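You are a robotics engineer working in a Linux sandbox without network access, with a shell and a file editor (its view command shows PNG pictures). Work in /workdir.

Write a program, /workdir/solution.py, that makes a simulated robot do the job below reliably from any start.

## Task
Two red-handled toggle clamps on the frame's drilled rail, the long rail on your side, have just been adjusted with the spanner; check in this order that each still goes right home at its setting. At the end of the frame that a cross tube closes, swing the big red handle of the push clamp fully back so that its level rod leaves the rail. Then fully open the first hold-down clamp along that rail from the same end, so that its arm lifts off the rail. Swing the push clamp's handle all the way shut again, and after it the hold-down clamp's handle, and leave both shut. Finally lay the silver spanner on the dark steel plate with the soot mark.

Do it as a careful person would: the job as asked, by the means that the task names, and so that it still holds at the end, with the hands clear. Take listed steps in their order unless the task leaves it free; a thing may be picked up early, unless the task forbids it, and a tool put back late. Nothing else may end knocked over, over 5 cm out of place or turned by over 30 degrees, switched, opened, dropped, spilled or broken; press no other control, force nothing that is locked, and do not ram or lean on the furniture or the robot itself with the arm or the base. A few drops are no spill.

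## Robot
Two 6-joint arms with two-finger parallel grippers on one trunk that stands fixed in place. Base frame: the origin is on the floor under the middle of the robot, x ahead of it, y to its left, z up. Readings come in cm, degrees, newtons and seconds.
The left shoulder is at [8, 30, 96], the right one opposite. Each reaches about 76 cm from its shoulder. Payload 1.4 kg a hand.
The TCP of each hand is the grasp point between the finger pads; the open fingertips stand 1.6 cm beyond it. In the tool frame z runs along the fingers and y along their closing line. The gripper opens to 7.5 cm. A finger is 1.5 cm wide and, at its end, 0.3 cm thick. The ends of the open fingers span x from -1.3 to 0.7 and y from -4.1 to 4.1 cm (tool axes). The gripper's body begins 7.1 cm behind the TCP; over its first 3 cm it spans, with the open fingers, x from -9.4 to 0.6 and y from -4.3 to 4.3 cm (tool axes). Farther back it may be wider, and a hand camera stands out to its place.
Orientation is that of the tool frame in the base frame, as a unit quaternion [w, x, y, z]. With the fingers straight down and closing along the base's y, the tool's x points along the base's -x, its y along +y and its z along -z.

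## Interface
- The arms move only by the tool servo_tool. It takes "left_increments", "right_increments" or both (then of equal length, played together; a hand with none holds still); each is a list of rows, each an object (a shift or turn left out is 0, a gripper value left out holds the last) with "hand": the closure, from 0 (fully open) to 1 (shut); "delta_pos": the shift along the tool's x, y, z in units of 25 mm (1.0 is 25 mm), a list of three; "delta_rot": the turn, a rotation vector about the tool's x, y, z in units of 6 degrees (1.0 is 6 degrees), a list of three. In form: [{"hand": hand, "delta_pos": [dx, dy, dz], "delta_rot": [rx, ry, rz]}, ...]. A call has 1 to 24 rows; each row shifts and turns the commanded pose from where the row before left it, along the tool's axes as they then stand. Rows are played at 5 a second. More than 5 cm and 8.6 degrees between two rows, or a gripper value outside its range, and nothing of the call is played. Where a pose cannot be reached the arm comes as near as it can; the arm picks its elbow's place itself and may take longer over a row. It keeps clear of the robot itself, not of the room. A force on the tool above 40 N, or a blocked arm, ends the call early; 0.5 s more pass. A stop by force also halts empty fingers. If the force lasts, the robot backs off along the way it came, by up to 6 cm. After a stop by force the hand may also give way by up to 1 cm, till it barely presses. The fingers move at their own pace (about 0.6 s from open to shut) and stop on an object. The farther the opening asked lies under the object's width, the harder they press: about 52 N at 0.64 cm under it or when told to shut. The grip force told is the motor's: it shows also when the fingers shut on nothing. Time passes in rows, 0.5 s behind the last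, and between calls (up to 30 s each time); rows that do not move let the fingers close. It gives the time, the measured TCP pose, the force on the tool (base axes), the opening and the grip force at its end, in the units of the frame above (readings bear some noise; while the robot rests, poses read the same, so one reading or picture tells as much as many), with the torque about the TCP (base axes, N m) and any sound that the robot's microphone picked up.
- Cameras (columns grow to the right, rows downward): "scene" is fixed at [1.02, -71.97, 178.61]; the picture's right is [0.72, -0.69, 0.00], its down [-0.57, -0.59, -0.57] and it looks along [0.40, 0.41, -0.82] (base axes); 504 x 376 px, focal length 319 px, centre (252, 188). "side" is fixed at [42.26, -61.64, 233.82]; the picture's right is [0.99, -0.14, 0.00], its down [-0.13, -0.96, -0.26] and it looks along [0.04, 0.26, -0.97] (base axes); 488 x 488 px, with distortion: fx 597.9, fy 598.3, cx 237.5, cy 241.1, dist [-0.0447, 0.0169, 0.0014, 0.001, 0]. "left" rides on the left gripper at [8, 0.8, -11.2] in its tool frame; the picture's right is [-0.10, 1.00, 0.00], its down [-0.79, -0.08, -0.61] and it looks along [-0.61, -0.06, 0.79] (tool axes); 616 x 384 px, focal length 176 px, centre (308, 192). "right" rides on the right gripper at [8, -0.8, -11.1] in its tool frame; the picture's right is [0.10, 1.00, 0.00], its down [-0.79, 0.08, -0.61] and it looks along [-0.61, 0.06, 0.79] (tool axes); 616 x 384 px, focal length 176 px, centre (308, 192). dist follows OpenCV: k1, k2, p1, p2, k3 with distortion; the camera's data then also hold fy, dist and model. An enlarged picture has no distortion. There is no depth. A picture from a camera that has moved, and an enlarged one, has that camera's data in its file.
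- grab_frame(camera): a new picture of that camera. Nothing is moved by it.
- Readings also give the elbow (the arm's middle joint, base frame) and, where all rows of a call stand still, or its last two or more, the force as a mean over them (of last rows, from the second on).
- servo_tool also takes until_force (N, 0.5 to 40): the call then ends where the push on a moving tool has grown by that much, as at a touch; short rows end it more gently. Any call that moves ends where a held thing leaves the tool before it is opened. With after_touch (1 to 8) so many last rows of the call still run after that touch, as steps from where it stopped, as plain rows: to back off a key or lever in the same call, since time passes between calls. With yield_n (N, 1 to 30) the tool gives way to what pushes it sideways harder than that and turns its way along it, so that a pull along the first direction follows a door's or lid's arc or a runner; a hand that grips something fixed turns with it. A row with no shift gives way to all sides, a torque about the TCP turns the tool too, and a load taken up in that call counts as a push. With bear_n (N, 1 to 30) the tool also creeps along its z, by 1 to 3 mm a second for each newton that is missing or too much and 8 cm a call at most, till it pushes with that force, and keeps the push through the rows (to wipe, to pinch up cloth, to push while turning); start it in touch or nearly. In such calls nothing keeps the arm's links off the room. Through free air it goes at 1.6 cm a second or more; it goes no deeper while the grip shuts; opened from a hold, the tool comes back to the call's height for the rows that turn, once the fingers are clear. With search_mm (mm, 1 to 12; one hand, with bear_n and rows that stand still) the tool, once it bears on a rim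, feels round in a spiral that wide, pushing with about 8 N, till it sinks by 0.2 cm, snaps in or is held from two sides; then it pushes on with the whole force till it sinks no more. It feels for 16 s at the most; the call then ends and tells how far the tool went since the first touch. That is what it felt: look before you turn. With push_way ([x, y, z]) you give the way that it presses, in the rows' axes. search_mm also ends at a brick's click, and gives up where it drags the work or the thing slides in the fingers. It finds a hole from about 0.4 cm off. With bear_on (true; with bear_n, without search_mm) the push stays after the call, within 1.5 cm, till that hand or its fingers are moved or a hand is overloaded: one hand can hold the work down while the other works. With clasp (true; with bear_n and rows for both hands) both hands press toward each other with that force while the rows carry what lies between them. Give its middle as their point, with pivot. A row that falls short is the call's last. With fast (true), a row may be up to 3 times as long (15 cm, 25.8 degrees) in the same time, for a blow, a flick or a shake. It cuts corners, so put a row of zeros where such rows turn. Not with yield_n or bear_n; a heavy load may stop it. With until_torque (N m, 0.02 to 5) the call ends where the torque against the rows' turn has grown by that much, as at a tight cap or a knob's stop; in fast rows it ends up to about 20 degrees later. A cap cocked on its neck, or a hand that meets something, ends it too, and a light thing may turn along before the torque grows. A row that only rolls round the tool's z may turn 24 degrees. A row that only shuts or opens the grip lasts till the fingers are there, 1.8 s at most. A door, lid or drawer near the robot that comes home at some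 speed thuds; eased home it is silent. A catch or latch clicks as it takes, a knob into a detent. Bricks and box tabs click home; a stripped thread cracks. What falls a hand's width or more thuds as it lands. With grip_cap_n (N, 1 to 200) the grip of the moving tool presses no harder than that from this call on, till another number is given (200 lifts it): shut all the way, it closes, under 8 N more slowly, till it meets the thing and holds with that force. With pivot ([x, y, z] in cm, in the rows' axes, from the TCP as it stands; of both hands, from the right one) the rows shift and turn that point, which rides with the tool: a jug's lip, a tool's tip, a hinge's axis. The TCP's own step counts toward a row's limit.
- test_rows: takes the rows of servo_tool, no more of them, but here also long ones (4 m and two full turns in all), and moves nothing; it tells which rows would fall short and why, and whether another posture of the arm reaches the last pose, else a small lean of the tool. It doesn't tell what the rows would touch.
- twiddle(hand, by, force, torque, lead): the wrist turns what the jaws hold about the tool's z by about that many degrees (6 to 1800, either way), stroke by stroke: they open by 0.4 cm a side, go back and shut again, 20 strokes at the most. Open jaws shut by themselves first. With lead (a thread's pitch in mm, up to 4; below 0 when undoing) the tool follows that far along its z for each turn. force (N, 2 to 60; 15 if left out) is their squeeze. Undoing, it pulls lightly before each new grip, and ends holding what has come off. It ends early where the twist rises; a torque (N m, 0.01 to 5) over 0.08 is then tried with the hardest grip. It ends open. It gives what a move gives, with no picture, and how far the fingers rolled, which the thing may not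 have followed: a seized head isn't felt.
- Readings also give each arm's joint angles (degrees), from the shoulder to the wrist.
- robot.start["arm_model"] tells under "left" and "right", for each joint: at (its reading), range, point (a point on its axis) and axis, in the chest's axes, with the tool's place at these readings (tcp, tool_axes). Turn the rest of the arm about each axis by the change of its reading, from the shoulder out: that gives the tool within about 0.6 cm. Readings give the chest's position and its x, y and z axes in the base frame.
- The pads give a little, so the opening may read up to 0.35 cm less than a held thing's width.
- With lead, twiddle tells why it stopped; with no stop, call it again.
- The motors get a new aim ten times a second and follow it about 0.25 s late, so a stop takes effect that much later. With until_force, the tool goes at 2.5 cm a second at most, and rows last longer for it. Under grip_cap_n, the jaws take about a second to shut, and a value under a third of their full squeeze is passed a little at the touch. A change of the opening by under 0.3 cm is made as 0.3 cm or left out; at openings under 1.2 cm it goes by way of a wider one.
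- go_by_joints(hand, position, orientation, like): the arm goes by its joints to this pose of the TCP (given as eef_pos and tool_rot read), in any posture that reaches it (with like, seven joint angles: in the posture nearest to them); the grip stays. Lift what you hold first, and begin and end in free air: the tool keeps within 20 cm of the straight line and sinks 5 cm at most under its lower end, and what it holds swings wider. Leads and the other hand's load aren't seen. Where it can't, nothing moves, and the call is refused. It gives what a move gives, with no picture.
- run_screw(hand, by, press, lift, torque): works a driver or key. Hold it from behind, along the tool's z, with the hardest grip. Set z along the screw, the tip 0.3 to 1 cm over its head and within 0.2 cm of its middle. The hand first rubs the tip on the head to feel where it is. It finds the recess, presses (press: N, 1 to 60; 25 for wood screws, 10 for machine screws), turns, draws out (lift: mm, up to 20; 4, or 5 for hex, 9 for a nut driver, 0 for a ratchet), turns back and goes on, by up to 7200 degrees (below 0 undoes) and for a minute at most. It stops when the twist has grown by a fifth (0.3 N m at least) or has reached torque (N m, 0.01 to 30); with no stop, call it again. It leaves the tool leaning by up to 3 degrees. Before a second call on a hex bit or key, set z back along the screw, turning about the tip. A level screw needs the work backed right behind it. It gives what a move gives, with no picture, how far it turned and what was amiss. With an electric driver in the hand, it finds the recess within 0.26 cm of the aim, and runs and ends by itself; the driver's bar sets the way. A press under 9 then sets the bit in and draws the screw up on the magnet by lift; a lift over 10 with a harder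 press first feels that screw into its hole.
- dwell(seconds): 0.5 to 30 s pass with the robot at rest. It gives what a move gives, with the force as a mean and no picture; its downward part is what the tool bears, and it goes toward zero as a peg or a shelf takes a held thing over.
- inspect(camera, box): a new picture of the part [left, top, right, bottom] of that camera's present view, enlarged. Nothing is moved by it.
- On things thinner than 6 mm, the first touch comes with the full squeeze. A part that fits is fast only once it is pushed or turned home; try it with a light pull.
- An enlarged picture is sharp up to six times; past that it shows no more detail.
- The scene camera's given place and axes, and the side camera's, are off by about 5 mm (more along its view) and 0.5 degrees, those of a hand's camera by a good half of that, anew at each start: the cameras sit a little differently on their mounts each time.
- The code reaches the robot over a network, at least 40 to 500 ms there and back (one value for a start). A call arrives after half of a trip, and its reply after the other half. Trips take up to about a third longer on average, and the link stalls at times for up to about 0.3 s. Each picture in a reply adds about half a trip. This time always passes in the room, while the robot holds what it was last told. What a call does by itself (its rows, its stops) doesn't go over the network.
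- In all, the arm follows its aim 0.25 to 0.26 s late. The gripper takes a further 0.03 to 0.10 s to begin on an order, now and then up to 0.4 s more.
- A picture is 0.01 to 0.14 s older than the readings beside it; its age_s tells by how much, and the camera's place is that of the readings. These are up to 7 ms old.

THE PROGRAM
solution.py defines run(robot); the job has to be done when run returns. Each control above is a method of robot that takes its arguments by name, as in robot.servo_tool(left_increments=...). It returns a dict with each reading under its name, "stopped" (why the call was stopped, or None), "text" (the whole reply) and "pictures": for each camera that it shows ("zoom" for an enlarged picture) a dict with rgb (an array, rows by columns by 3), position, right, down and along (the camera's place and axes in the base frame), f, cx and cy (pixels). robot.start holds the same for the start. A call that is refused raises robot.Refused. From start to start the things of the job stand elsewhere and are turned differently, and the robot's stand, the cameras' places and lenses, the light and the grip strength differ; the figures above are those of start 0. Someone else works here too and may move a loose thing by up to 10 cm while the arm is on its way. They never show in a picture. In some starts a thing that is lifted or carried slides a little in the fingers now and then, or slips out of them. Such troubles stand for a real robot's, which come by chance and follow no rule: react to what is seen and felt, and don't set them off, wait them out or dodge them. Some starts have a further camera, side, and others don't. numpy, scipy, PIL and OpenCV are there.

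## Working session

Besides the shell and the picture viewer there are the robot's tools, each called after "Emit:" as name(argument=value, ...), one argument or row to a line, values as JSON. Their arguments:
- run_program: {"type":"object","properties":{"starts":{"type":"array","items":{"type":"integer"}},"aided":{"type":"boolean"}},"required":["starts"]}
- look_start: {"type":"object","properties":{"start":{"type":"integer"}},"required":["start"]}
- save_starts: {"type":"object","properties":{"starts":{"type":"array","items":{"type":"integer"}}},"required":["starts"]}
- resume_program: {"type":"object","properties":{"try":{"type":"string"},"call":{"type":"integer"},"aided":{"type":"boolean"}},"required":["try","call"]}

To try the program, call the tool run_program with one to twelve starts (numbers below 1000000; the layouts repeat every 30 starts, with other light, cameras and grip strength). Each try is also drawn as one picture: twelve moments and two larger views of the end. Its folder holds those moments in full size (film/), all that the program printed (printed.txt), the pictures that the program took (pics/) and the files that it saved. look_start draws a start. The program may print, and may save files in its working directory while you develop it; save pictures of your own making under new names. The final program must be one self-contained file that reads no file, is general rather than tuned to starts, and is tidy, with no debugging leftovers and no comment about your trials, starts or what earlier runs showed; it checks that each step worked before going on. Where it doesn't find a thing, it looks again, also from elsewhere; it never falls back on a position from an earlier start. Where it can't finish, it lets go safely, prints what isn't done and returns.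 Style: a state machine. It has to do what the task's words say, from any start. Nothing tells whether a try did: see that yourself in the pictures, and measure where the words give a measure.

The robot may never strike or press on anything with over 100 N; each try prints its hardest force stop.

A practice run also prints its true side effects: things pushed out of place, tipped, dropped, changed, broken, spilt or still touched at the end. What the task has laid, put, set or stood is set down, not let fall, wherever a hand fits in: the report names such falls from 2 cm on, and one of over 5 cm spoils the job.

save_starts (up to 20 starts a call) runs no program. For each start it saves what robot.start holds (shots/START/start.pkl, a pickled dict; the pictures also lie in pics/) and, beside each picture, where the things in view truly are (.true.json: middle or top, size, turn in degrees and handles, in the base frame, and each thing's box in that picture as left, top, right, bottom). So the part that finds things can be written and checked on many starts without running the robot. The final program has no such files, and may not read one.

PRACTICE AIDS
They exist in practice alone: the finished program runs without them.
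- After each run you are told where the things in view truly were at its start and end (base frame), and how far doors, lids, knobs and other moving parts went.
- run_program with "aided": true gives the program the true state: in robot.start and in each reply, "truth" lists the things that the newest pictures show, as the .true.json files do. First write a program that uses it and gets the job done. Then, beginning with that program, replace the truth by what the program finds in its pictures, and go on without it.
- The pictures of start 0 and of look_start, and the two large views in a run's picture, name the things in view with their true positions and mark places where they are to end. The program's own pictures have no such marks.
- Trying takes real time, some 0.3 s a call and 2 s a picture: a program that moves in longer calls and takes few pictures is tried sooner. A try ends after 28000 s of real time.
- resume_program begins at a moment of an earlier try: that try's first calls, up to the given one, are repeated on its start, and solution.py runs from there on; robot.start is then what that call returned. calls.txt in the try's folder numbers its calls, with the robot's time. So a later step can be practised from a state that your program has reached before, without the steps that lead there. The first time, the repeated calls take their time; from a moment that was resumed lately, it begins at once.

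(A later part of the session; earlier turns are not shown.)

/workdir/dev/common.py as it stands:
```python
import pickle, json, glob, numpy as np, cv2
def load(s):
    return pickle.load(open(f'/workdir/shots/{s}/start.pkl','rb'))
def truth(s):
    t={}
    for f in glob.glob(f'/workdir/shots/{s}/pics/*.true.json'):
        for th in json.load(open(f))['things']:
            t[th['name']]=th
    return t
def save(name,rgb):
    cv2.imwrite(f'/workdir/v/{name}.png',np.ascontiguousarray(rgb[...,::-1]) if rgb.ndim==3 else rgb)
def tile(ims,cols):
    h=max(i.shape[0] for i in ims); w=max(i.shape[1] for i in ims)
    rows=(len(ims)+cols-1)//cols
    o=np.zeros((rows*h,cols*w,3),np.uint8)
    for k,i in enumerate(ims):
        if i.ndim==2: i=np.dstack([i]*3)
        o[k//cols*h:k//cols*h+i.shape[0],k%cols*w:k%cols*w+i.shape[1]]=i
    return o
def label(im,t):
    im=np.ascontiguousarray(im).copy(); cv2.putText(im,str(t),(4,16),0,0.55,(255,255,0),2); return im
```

View /workdir/v/z.png

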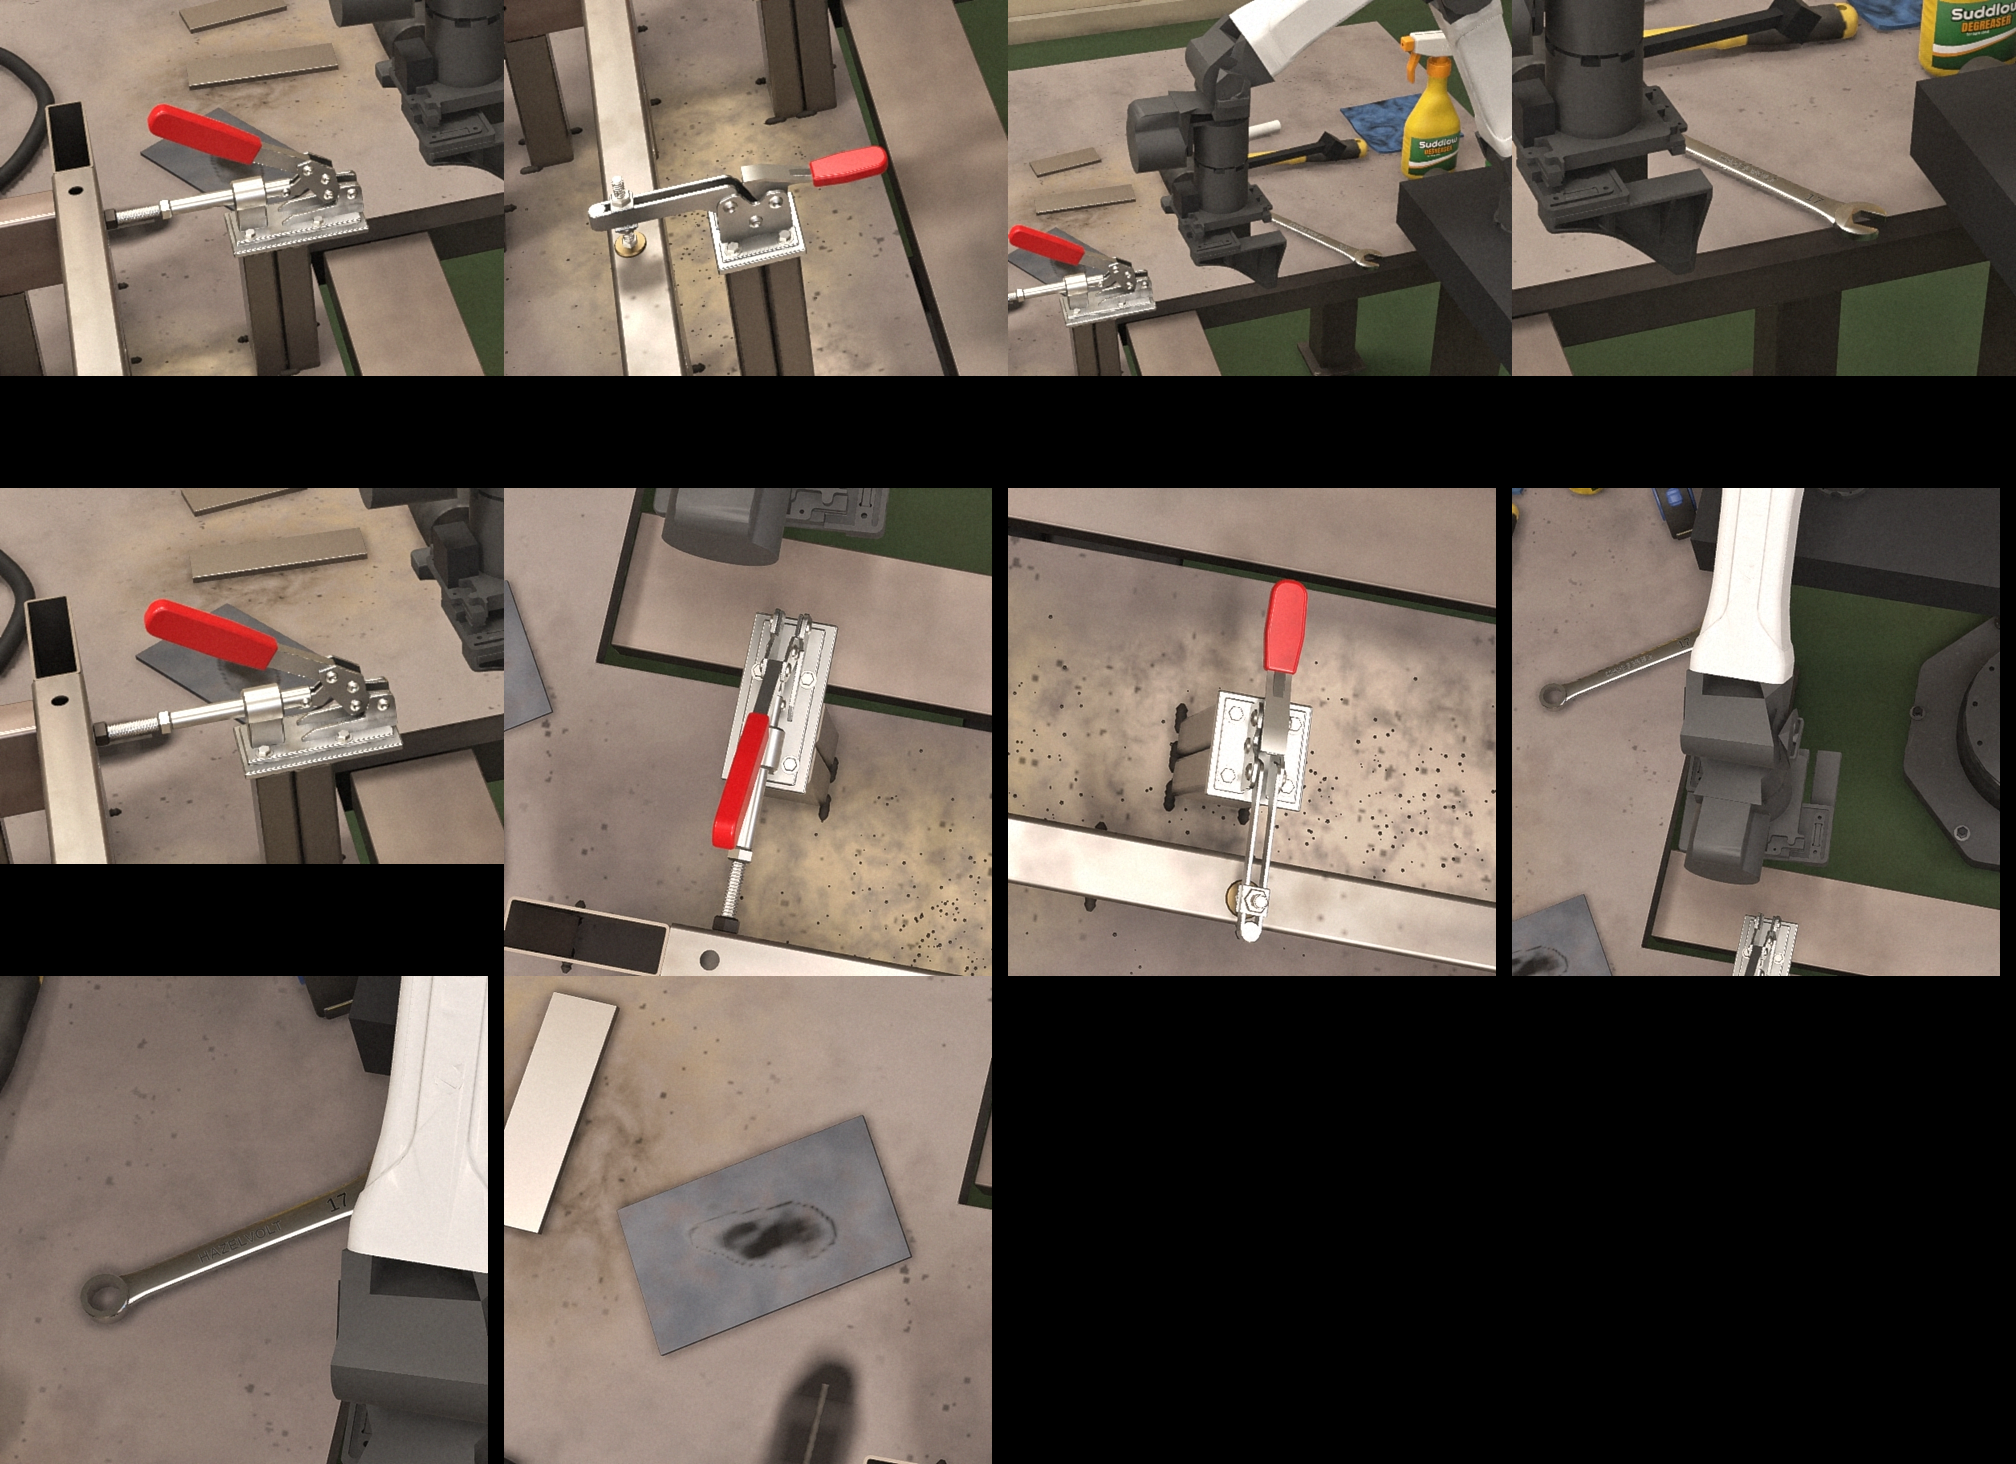

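```bash
cd /workdir; cat > dev/lib0.py <<'E'
import numpy as np, pickle, cv2
from scipy.spatial.transform import Rotation as Rot
np.set_printoptions(precision=2, suppress=True, linewidth=200)
def rot(axis, deg):
    a=np.asarray(axis,float); return Rot.from_rotvec(a/np.linalg.norm(a)*np.radians(deg)).as_matrix()
def q2R(q): return Rot.from_quat([q[1],q[2],q[3],q[0]]).as_matrix()
def R2q(R): q=Rot.from_matrix(R).as_quat(); return [float(q[3]),float(q[0]),float(q[1]),float(q[2])]
def rv(R): return np.degrees(Rot.from_matrix(R).as_rotvec())
def tool(heading,pitch,roll=0): return rot([0,0,1],heading)@rot([0,1,0],90+pitch)@rot([0,0,1],roll)
def proj(c,p):
    d=np.array(p,float)-c['position']; z=d@c['along']
    return np.stack([c['cx']+c['f']*(d@c['right'])/z, c['cy']+c['f']*(d@c['down'])/z],-1), z
LOG=[]
def zoom(robot,cam,p,r,c=None):
    c=c or robot.start['pictures'][cam]
    u,z=proj(c,p); h=r*c['f']/z; Hh,W=c['rgb'].shape[:2]
    box=[int(max(0,u[0]-h)),int(max(0,u[1]-h)),int(min(W,u[0]+h)),int(min(Hh,u[1]+h))]
    return robot.inspect(camera=cam,box=box)
def T(r): return {x['name']:x for x in r['truth']}
class Arm:
    def __init__(s,robot,side):
        s.robot=robot; s.side=side; s.read(robot.start); s.cp=s.p.copy(); s.cR=s.R.copy()
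    def read(s,r):
        s.r=r; k=s.side; s.p=np.array(r[k+'_eef_pos']); s.R=q2R(r[k+'_tool_rot']); s.F=np.array(r[k+'_wrist_force']); s.M=np.array(r[k+'_wrist_torque']); s.w=r[k+'_grip_width']; s.q=np.array(r[k+'_joint angles'])
    def rows(s,poses,step=2.0,turn=6,hand=None):
        rows=[]; p,R=s.cp,s.cR
        for p1,R1 in poses:
            p1=np.array(p1,float); w=rv(R.T@R1)
            n=int(max(1,np.ceil(np.linalg.norm(p1-p)/step),np.ceil(np.linalg.norm(w)/turn)))
            dR=Rot.from_rotvec(np.radians(w/n)).as_matrix(); d=(p1-p)/n
            for i in range(n):
                row={'delta_pos':(R.T@d/2.5).tolist(),'delta_rot':(w/n/6).tolist()}
                if hand is not None: row['hand']=hand
                p=p+d; R=R@dR; rows.append((row,p,R))
        return rows
    def go(s,poses,step=2.0,turn=6,hand=None,**kw):
        rows=s.rows(poses,step,turn,hand)
        for i in range(0,len(rows),24):
            ch=rows[i:i+24]
            r=s.robot.servo_tool(**{s.side+'_increments':[c[0] for c in ch]},**kw); s.read(r)
            s.cp,s.cR=ch[-1][1],ch[-1][2]
            if r['stopped']:
                print('STOPPED',r['stopped']); s.cp,s.cR=s.p.copy(),s.R.copy(); return False
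        return True
    def grip(s,h,**kw):
        s.read(s.robot.servo_tool(**{s.side+'_increments':[{'hand':h}]},**kw))
    def show(s,tag,extra=''):
        known=('time_s','left_','right_','chest','right joints allow','left joints allow')
        other=[l for l in s.r['text'].split('\n') if not l.startswith(known)]
        print(tag,'t',s.r['time_s'],'p',s.p,'e',s.p-s.cp,'eR',rv(s.R@s.cR.T),'F',s.F,'M',s.M,'w',s.w,s.r[s.side+'_grasp_force'],extra,other or '')
E
cat > dev/e1.py <<'E'
def run(robot):
    a=Arm(robot,'right'); t=T(robot.start)
    P=np.array(t['near push clamp']['pivot'])
    for i in range(3):
        a.go([(a.cp,a.cR)]); a.show('zero')
    a.go([([38,-30,104],tool(0,55))]); a.show('up')
    for i in range(3):
        a.go([(a.cp+[4,0,0],a.cR)]); a.show('+x')
        a.go([(a.cp+[-4,0,0],a.cR)]); a.show('-x')
    for i in range(6):
        a.go([(a.cp+[0,0.2,0],a.cR)]); a.show('+y')
    for i in range(6):
        a.go([(a.cp+[0,0,-0.2],a.cR)]); a.show('-z')
    def H(ang,r=12.4): 
        th=np.radians(34.8+ang); return P+r*np.array([np.cos(th),0,np.sin(th)])
    R=tool(0,48)
    a.go([(H(0)+[-3,0,8],R)],hand=0.4); a.show('pre')
    robot.grab_frame(camera='right'); zoom(robot,'scene',a.p+[-8,0,3],17)
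    a.go([(H(0)+[0,0,0.5],R)],step=1); a.show('at')
    robot.grab_frame(camera='right'); zoom(robot,'scene',a.p+[-4,0,0],12); zoom(robot,'side',a.p+[-4,0,0],12)
    a.grip(1,grip_cap_n=25); a.show('grip')
    def ang(): return T(a.r).get('near push clamp',{}).get('now')
    for k in list(range(5,31,5))+list(range(40,131,10)):
        a.go([(H(k)+[0,0,0.5],R)],step=0.6); a.show(f'open {k}',ang())
    robot.grab_frame(camera='right'); zoom(robot,'scene',P+[0,0,5],14)
    for k in list(range(120,29,-10))+list(range(25,-16,-5)):
        a.go([(H(k)+[0,0,0.5],R)],step=0.6); a.show(f'shut {k}',ang())
    robot.grab_frame(camera='right'); zoom(robot,'scene',P+[5,0,5],14)
    a.go([(H(0)+[0,0,0.5],R)],step=0.6); a.grip(0.4); a.go([(H(0)+[-3,0,8],R)]); a.show('end',ang())
E
cat dev/lib0.py dev/e1.py > solution.py
```

```text
(no output)
```

Emit:
run_program(
  starts=[18],
  aided=true,
)

```text
start 18: the program ran to its end; ended at 87 s after 72 calls; force stops 0; side effects: none; picture: runs/004_start18/film.png
truly, at the start (base frame, cm): near push clamp middle [60.7, -27.6, 95.4], turned to -0.0 degrees (shut 0.0, open 115.0); drilled rail near clamp middle [61.3, 0.4, 96.2], turned to -0.0 degrees (shut 0.0, open 62.0); spanner middle [26.2, -47.9, 76.5], turned 125.0 degrees; wide test plate middle [58.8, -51.6, 76.2], turned 122.0 degrees; far push clamp middle [60.7, 24.8, 95.4], turned to -0.0 degrees (shut 0.0, open 115.0); near push clamp plunger middle [63.4, -27.6, 91.2], slid to 0.04 (shut 0.0, open 3.0); far push clamp plunger middle [63.4, 24.8, 91.2], slid to 0.04 (shut 0.0, open 3.0); drilled rail far clamp middle [61.3, 50.6, 96.2], turned to -0.0 degrees (shut 0.0, open 62.0); drilled steel rail middle [71.6, 45.5, 91.0], turned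 0.0 degrees; rubber mallet middle [27.0, -66.0, 78.9], turned 0.0 degrees; tape measure middle [8.0, -48.0, 79.3], turned 30.0 degrees; drilled rail far clamp bar middle [70.4, 50.6, 96.7], turned to 0.0 degrees (shut 0.0, open 90.0); long flat bar middle [54.0, -66.0, 76.3], turned -3.0 degrees; degreaser spray trigger middle [8.1, -58.5, 94.0], turned to -0.0 degrees (shut 0.0, open 20.0); drilled rail near clamp bar middle [70.1, 0.4, 96.2], turned to 0.0 degrees (shut 0.0, open 90.0); anti-spatter spray trigger middle [-0.1, -48.0, 94.0], turned to -0.0 degrees (shut 0.0, open 20.0)
truly, at the end (base frame, cm): near push clamp middle [60.7, -27.6, 95.4], turned to -0.0 degrees (shut 0.0, open 115.0); drilled rail near clamp middle [61.3, 0.4, 96.2], turned to -0.0 degrees (shut 0.0, open 62.0); spanner middle [26.2, -47.9, 76.5], turned 125.0 degrees; wide test plate middle [58.8, -51.6, 76.2], turned 122.0 degrees; near push clamp plunger middle [63.4, -27.6, 91.2], slid to 0.04 (shut 0.0, open 3.0); far push clamp middle [60.7, 24.8, 95.4], turned to -0.0 degrees (shut 0.0, open 115.0); end tube clamp bar middle [83.0, -25.0, 96.2], turned to 0.0 degrees (shut 0.0, open 90.0); far push clamp plunger middle [63.4, 24.8, 91.2], slid to 0.04 (shut 0.0, open 3.0); end tube clamp middle [83.0, -16.2, 96.2], turned to -0.0 degrees (shut 0.0, open 62.0); drilled rail far clamp middle [61.3, 50.6, 96.2], turned to -0.0 degrees (shut 0.0, open 62.0); drilled rail near clamp bar middle [70.1, 0.4, 96.2], turned to 0.0 degrees (shut 0.0, open 90.0); drilled steel rail middle [71.6, 45.6, 91.0], turned 0.0 degrees; drilled rail far clamp bar middle [70.4, 50.6, 96.7], turned to 0.0 degrees (shut 0.0, open 90.0); plain cross tube middle [83.6, 24.8, 91.0], turned 0.0 degrees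; cross tube clamp bar middle [83.8, 27.0, 96.2], turned to 0.0 degrees (shut 0.0, open 90.0)
truly, parts that move: near push clamp turns from 0 (shut) to 115 (open) degrees: -0 at the start, -0 to 85.3 on the way, -0 at the end; drilled rail near clamp turns from 0 (shut) to 62 (open) degrees: -0 at the start, -0 to -0 on the way, -0 at the end; far push clamp turns from 0 (shut) to 115 (open) degrees: -0 at the start, -0 to -0 on the way, -0 at the end; near push clamp plunger slides from 0 (shut) to 30 (open) mm: 0.4 at the start, 0.4 to 15.7 on the way, 0.4 at the end; far push clamp plunger slides from 0 (shut) to 30 (open) mm: 0.4 at the start, 0.4 to 0.4 on the way, 0.4 at the end; drilled rail far clamp turns from 0 (shut) to 62 (open) degrees: -0 at the start, -0 to -0 on the way, -0 at the end; drilled rail far clamp bar turns from 0 (shut) to 90 (open) degrees: 0 at the start, 0 to 0 on the way, 0 at the end; degreaser spray trigger turns from 0 (shut) to 20 (open) degrees: -0 at the start, -0 to -0 on the way, -0 at the end
 M [ 0.31 -0.19 -0.1 ] w 1.16 21.2 82.5 
shut 90 t 61.7 p [ 46.06 -27.6  102.23] e [-0.06  0.    1.35] eR [ 0.87 -1.79 -1.63] F [-7.9  0.2  0.3] M [ 0.3  -0.13 -0.19] w 1.16 21.6 79.5 
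shut 80 t 63.2 p [ 46.98 -27.6  102.72] e [-1.02  0.    0.76] eR [ 0.96  0.53 -1.23] F [-8.2 -0.7  1.7] M [ 0.36  0.03 -0.15] w 1.16 22.0 75.5 
shut 70 t 64.7 p [ 48.79 -27.51 103.3 ] e [-1.24  0.09  0.61] eR [ 0.96  1.14 -1.23] F [-8.  -0.5  1.1] M [ 0.41  0.13 -0.08] w 1.16 21.8 68.0 
shut 60 t 66.2 p [ 51.01 -27.52 103.67] e [-1.15  0.08  0.61] eR [ 1.26  1.14 -1.36] F [-7.7 -1.3  0.2] M [ 0.39  0.13 -0.15] w 1.16 21.8 58.9 
shut 50 t 67.7 p [ 53.13 -27.48 103.68] e [-1.19  0.12  0.63] eR [ 1.47  1.25 -1.28] F [-9.2 -0.2 -1.4] M [ 0.38  0.14 -0.16] w 1.16 22.0 50.2 
shut 40 t 69.2 p [ 55.52 -27.44 103.29] e [-0.93  0.16  0.62] eR [ 1.55  0.89 -1.49] F [-11.3  -0.9  -2.5] M [ 0.42  0.18 -0.16] w 1.16 21.9 39.9 
shut 30 t 70.7 p [ 57.62 -27.46 102.62] e [-0.86  0.14  0.7 ] eR [ 1.7   0.78 -1.56] F [-9.9  0.3 -2.9] M [ 0.37  0.1  -0.23] w 1.16 21.7 30.4 
shut 25 t 71.8 p [ 58.69 -27.45 102.13] e [-0.75  0.15  0.71] eR [ 1.7   0.78 -1.56] F [-7.2 -1.  -0.4] M [ 0.31  0.15 -0.27] w 1.16 21.2 25.5 
shut 20 t 73.0 p [ 59.56 -27.48 101.59] e [-0.79  0.12  0.76] eR [ 1.64  0.63 -1.7 ] F [-8.  -0.1 -0.3] M [ 0.38  0.12 -0.25] w 1.16 21.2 21.1 
shut 15 t 74.1 p [ 60.34 -27.44 101.07] e [-0.86  0.16  0.9 ] eR [ 1.59  0.78 -1.6 ] F [-10.3  -0.4  -1.8] M [ 0.31  0.06 -0.23] w 1.16 21.2 17.2 
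shut 10 t 75.2 p [ 61.14 -27.46 100.43] e [-0.86  0.14  0.99] eR [ 1.64  0.89 -1.7 ] F [-14.1   0.5  -2.7] M [ 0.37  0.12 -0.21] w 1.16 21.3 12.9 
shut 5 t 76.3 p [ 61.97 -27.43  99.67] e [-0.76  0.17  1.03] eR [ 1.53  0.53 -1.75] F [-8.  -0.1 -0.5] M [ 0.3   0.15 -0.27] w 1.16 21.5 8.0 
shut 0 t 77.4 p [ 63.06 -27.4   98.4 ] e [-0.32  0.2   0.62] eR [ 1.42  0.16 -1.79] F [-13.2  -0.3  -3.2] M [ 0.31  0.33 -0.28] w 1.16 21.5 0.8 
shut -5 t 78.5 p [ 63.21 -27.46  98.23] e [-0.75  0.14  1.37] eR [ 1.46  0.06 -1.89] F [-12.   -0.5  -0.1] M [ 0.22 -0.23 -0.37] w 1.16 20.8 -0.0 
shut -10 t 79.6 p [ 63.24 -27.6   98.22] e [-1.22  0.    2.32] eR [ 1.46  0.42 -1.89] F [-7.1  0.2  5.7] M [ 0.14 -0.2  -0.4 ] w 1.16 20.9 -0.0 
shut -15 t 80.7 p [ 63.27 -27.51  98.14] e [-1.6   0.09  3.24] eR [ 1.42  0.42 -1.79] F [-18.8  -0.2   4.3] M [ 0.23 -0.26 -0.36] w 1.16 21.5 -0.0 
end t 86.9 p [ 60.66 -27.68 104.32] e [ 0.28 -0.08 -0.96] eR [ 1.75  1.5  -2.64] F [ 0.4 -0.2 -2.4] M [ 0.   -0.06  0.01] w 4.56 0.0 -0.0
```

```bash
cd /workdir; head -46 runs/004_start18/printed.txt; cat > dev/pics.py <<'E'
import sys
from common import *
import os
run=sorted(glob.glob(f'/workdir/runs/{sys.argv[1]}*'))[-1]
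cols=int(sys.argv[2]) if len(sys.argv)>2 else 3
pat=sys.argv[3] if len(sys.argv)>3 else ''
fs=[f for f in sorted(glob.glob(run+'/pics/*.png')) if '/000_' not in f and pat in f]
if len(sys.argv)>4: fs=eval('fs['+sys.argv[4]+']')
sc=float(sys.argv[5]) if len(sys.argv)>5 else 1
save('p',tile([label(cv2.resize(cv2.imread(f)[...,::-1],None,fx=sc,fy=sc,interpolation=cv2.INTER_AREA),os.path.basename(f)) for f in fs],cols))
E
cd dev; python3 pics.py 004
```

```text
zero t 0.8 p [ 39.68 -29.9   88.44] e [0.   0.02 0.  ] eR [0. 0. 0.] F [0.  0.4 0.7] M [-0.01  0.    0.  ] w 7.51 0.1  
zero t 1.8 p [ 39.68 -29.9   88.44] e [0.   0.02 0.  ] eR [0. 0. 0.] F [ 0.  -0.1 -0.3] M [ 0.   -0.01  0.03] w 7.51 0.0  
zero t 2.6 p [ 39.68 -29.9   88.44] e [0.   0.02 0.  ] eR [0. 0. 0.] F [-0.2  0.9  0.1] M [ 0.01  0.04 -0.02] w 7.51 0.1  
up t 5.0 p [ 38.04 -29.89 103.82] e [ 0.04  0.11 -0.18] eR [-0.03  0.45  0.11] F [1.7 0.5 1.5] M [-0.01  0.02  0.  ] w 7.51 0.1  
+x t 6.1 p [ 41.52 -29.91 103.86] e [-0.48  0.09 -0.14] eR [-0.07  0.56  0.22] F [-5.   0.4 -4.8] M [-0.01  0.11  0.01] w 7.51 0.0  
-x t 7.2 p [ 38.32 -29.94 104.1 ] e [0.32 0.06 0.1 ] eR [-0.03 -0.38  0.11] F [ 3.5 -0.3  2. ] M [-0.01 -0.03 -0.04] w 7.51 0.0  
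+x t 8.3 p [ 41.61 -29.96 103.8 ] e [-0.39  0.04 -0.2 ] eR [-0.03  0.56  0.11] F [-4.4  0.5 -3.3] M [-0.01  0.05 -0.01] w 7.51 0.0  
-x t 9.4 p [ 38.38 -29.98 104.15] e [0.38 0.02 0.15] eR [-0.18 -0.53  0.18] F [2.2 0.2 0. ] M [-0.01 -0.1   0.  ] w 7.51 0.1  
+x t 10.5 p [ 41.66 -29.99 103.81] e [-0.34  0.01 -0.19] eR [-0.07  0.45  0.22] F [-5.6  1.2 -4. ] M [ 0.04  0.01 -0.05] w 7.51 0.1  
-x t 11.6 p [ 38.38 -29.91 104.12] e [0.38 0.09 0.12] eR [-0.21 -0.38  0.29] F [3.3 0.4 2.9] M [ 0.04 -0.07  0.02] w 7.51 0.0  
+y t 12.5 p [ 38.29 -29.85 103.99] e [ 0.29 -0.05 -0.01] eR [-0.1  -0.17  0.33] F [ 0.3 -1.   0.2] M [ 0.01 -0.03  0.07] w 7.51 0.0  
+y t 13.4 p [ 38.28 -29.67 103.98] e [ 0.28 -0.07 -0.02] eR [ 0.01 -0.17  0.36] F [ 2.4 -1.5  1.6] M [ 0.02 -0.02  0.06] w 7.51 0.1  
+y t 14.3 p [ 38.29 -29.44 103.98] e [ 0.29 -0.04 -0.02] eR [ 0.01 -0.17  0.36] F [ 5.2 -0.2  3. ] M [ 0.01 -0.06 -0.01] w 7.51 0.0  
+y t 15.2 p [ 38.28 -29.32 103.98] e [ 0.28 -0.12 -0.02] eR [ 0.01 -0.17  0.36] F [ 1.8 -0.3  1.3] M [-0.01 -0.04 -0.03] w 7.51 0.1  
+y t 16.1 p [ 38.28 -29.14 103.97] e [ 0.28 -0.14 -0.03] eR [ 0.01 -0.17  0.36] F [-0.7 -1.6 -1.3] M [ 0.03 -0.06  0.04] w 7.51 0.0  
+y t 17.1 p [ 38.26 -28.88 103.97] e [ 0.26 -0.08 -0.03] eR [ 0.01 -0.17  0.36] F [ 2.  -1.   0.4] M [0.02 0.03 0.03] w 7.51 0.0  
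-z t 18.0 p [ 38.13 -28.87 103.77] e [ 0.13 -0.07 -0.03] eR [0.01 0.09 0.36] F [ 2.7 -1.5  1.8] M [0.   0.02 0.04] w 7.51 0.0  
-z t 18.9 p [ 38.06 -28.86 103.56] e [ 0.06 -0.06 -0.04] eR [0.01 0.34 0.36] F [ 2.8 -0.3  1.5] M [0.02 0.03 0.07] w 7.51 0.1  
-z t 19.8 p [ 37.99 -28.87 103.36] e [-0.01 -0.07 -0.04] eR [0.01 0.45 0.36] F [3.7 0.2 2.2] M [0.   0.07 0.04] w 7.51 0.0  
-z t 20.7 p [ 38.01 -28.87 103.13] e [ 0.01 -0.07 -0.07] eR [0.01 0.56 0.36] F [ 3.6 -0.5  2.1] M [0.01 0.05 0.03] w 7.51 0.1  
-z t 21.6 p [ 38.03 -28.88 102.93] e [ 0.03 -0.08 -0.07] eR [0.01 0.56 0.36] F [ 3.  -0.9  3.4] M [0.02 0.09 0.05] w 7.51 0.0  
-z t 22.5 p [ 37.96 -28.86 102.76] e [-0.04 -0.06 -0.04] eR [0.01 0.56 0.36] F [3.1 0.1 2. ] M [0.01 0.04 0.05] w 7.51 0.0  
pre t 25.6 p [ 60.3  -27.77 105.66] e [-0.08 -0.17  0.38] eR [ 0.15 -0.31 -0.07] F [-12.9  -0.8  -6.8] M [ 0.02 -0.05 -0.03] w 4.51 0.1  
at t 28.7 p [ 63.27 -27.59  98.64] e [-0.11  0.01  0.86] eR [ 0.15 -0.56 -0.07] F [0.6 0.  1.5] M [0.03 0.1  0.02] w 4.51 0.0  
grip t 32.8 p [ 63.31 -27.46  98.42] e [-0.07  0.14  0.64] eR [ 0.69 -0.56 -0.84] F [-4.2 -0.2  0.6] M [ 0.1  -0.02 -0.19] w 1.19 21.6  
open 5 t 34.0 p [ 63.28 -27.49  98.49] e [ 0.55  0.11 -0.15] eR [ 0.69 -0.45 -0.84] F [9.5 1.  2.7] M [ 0.12  0.12 -0.16] w 1.19 21.6 -0.0 
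open 10 t 35.6 p [ 63.19 -27.47  98.6 ] e [ 1.19  0.13 -0.84] eR [ 0.88 -1.18 -1.01] F [10.5  1.4 -0.4] M [ 0.07 -0.1  -0.23] w 1.19 22.9 0.6 
open 15 t 36.7 p [ 62.68 -27.41  99.23] e [ 1.48  0.19 -0.94] eR [ 1.26 -1.54 -1.36] F [ 8.5 -0.3 -2.4] M [ 0.12 -0.21 -0.26] w 1.16 21.8 3.9 
open 20 t 37.8 p [ 61.63 -27.42 100.28] e [ 1.28  0.18 -0.55] eR [ 1.41 -1.43 -1.42] F [11.3  0.   1.5] M [ 0.11 -0.14 -0.3 ] w 1.16 21.7 10.2 
open 25 t 38.9 p [ 60.53 -27.48 101.23] e [ 1.09  0.12 -0.19] eR [ 1.59 -1.54 -1.6 ] F [13.7  2.1  0.7] M [ 0.15 -0.17 -0.3 ] w 1.16 22.0 16.4 
open 30 t 40.0 p [ 59.69 -27.43 101.78] e [ 1.21  0.17 -0.14] eR [ 1.6  -1.69 -1.6 ] F [13.2  1.1  2.9] M [ 0.12 -0.09 -0.28] w 1.16 21.4 20.7 
open 40 t 41.5 p [ 58.   -27.42 102.65] e [ 1.55  0.18 -0.02] eR [ 1.7  -2.3  -1.56] F [9.1 0.6 1.4] M [ 0.17 -0.13 -0.23] w 1.16 21.5 28.7 
open 50 t 43.0 p [ 56.17 -27.43 103.31] e [1.85 0.17 0.26] eR [ 1.66 -3.28 -1.45] F [11.   0.5  2.5] M [ 0.2 -0.3 -0.2] w 1.16 21.8 36.8 
open 60 t 44.5 p [ 54.2  -27.42 103.72] e [2.04 0.18 0.66] eR [ 1.64 -4.26 -1.7 ] F [13.   0.1  1.9] M [ 0.18 -0.27 -0.23] w 1.16 21.9 44.8 
open 70 t 46.0 p [ 51.95 -27.49 103.85] e [1.92 0.11 1.16] eR [ 1.85 -4.31 -1.62] F [6.6 0.  3.1] M [ 0.21 -0.14 -0.27] w 1.16 21.7 54.3 
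open 80 t 47.5 p [ 50.   -27.48 103.58] e [2.   0.12 1.62] eR [ 1.66 -5.28 -1.45] F [7.4 0.8 4.3] M [ 0.19 -0.16 -0.17] w 1.16 21.7 62.4 
open 90 t 49.0 p [ 48.32 -27.49 103.13] e [2.2  0.11 2.25] eR [ 1.62 -6.31 -1.34] F [ 6.3 -0.3  3.3] M [ 0.15 -0.26 -0.17] w 1.16 21.1 69.3 
open 100 t 50.5 p [ 47.04 -27.51 102.6 ] e [2.58 0.09 3.1 ] eR [ 1.58 -7.95 -1.24] F [ 3.7 -0.5  4.1] M [ 0.13 -0.23 -0.19] w 1.16 21.1 74.9 
open 110 t 52.0 p [ 45.89 -27.52 101.96] e [2.82 0.08 4.11] eR [ 1.58 -9.85 -1.24] F [ 1.7 -0.5  6.5] M [ 0.14 -0.27 -0.14] w 1.16 21.2 80.1 
open 120 t 53.5 p [ 45.34 -27.49 101.5 ] e [3.36 0.11 5.52] eR [  1.58 -12.15  -1.24] F [ 0.4 -1.8 10.5] M [ 0.1  -0.25 -0.08] w 1.16 21.3 82.8 
open 130 t 55.0 p [ 44.92 -27.49 100.68] e [3.69 0.11 6.73] eR [  1.58 -14.2   -1.24] F [-7.4 -1.  15.3] M [ 0.21 -0.26 -0.05] w 1.16 21.7 85.3 
shut 120 t 57.2 p [ 44.82 -27.51 101.16] e [2.84 0.09 5.18] eR [  1.47 -11.74  -1.28] F [-7.9 -0.7  8.8] M [ 0.18 -0.36 -0.09] w 1.16 21.3 85.3 
shut 110 t 58.7 p [ 44.86 -27.61 101.31] e [ 1.79 -0.01  3.46] eR [ 1.09 -7.8  -1.55] F [-8.1 -0.3  4.4] M [ 0.26 -0.43 -0.15] w 1.16 21.3 85.2 
shut 100 t 60.2 p [ 45.4  -27.58 101.78] e [0.94 0.02 2.28] eR [ 0.98 -4.67 -1.59] F [-6.8 -0.6  2.4] M [ 0.31 -0.19 -0.1 ] w 1.16 21.2 82.5 
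shut 90 t 61.7 p [ 46.06 -27.6  102.23] e [-0.06  0.    1.35] eR [ 0.87 -1.79 -1.63] F [-7.9  0.2  0.3] M [ 0.3  -0.13 -0.19] w 1.16 21.6 79.5 
shut 80 t 63.2 p [ 46.98 -27.6  102.72] e [-1.02  0.    0.76] eR [ 0.96  0.53 -1.23] F [-8.2 -0.7  1.7] M [ 0.36  0.03 -0.15] w 1.16 22.0 75.5 
```

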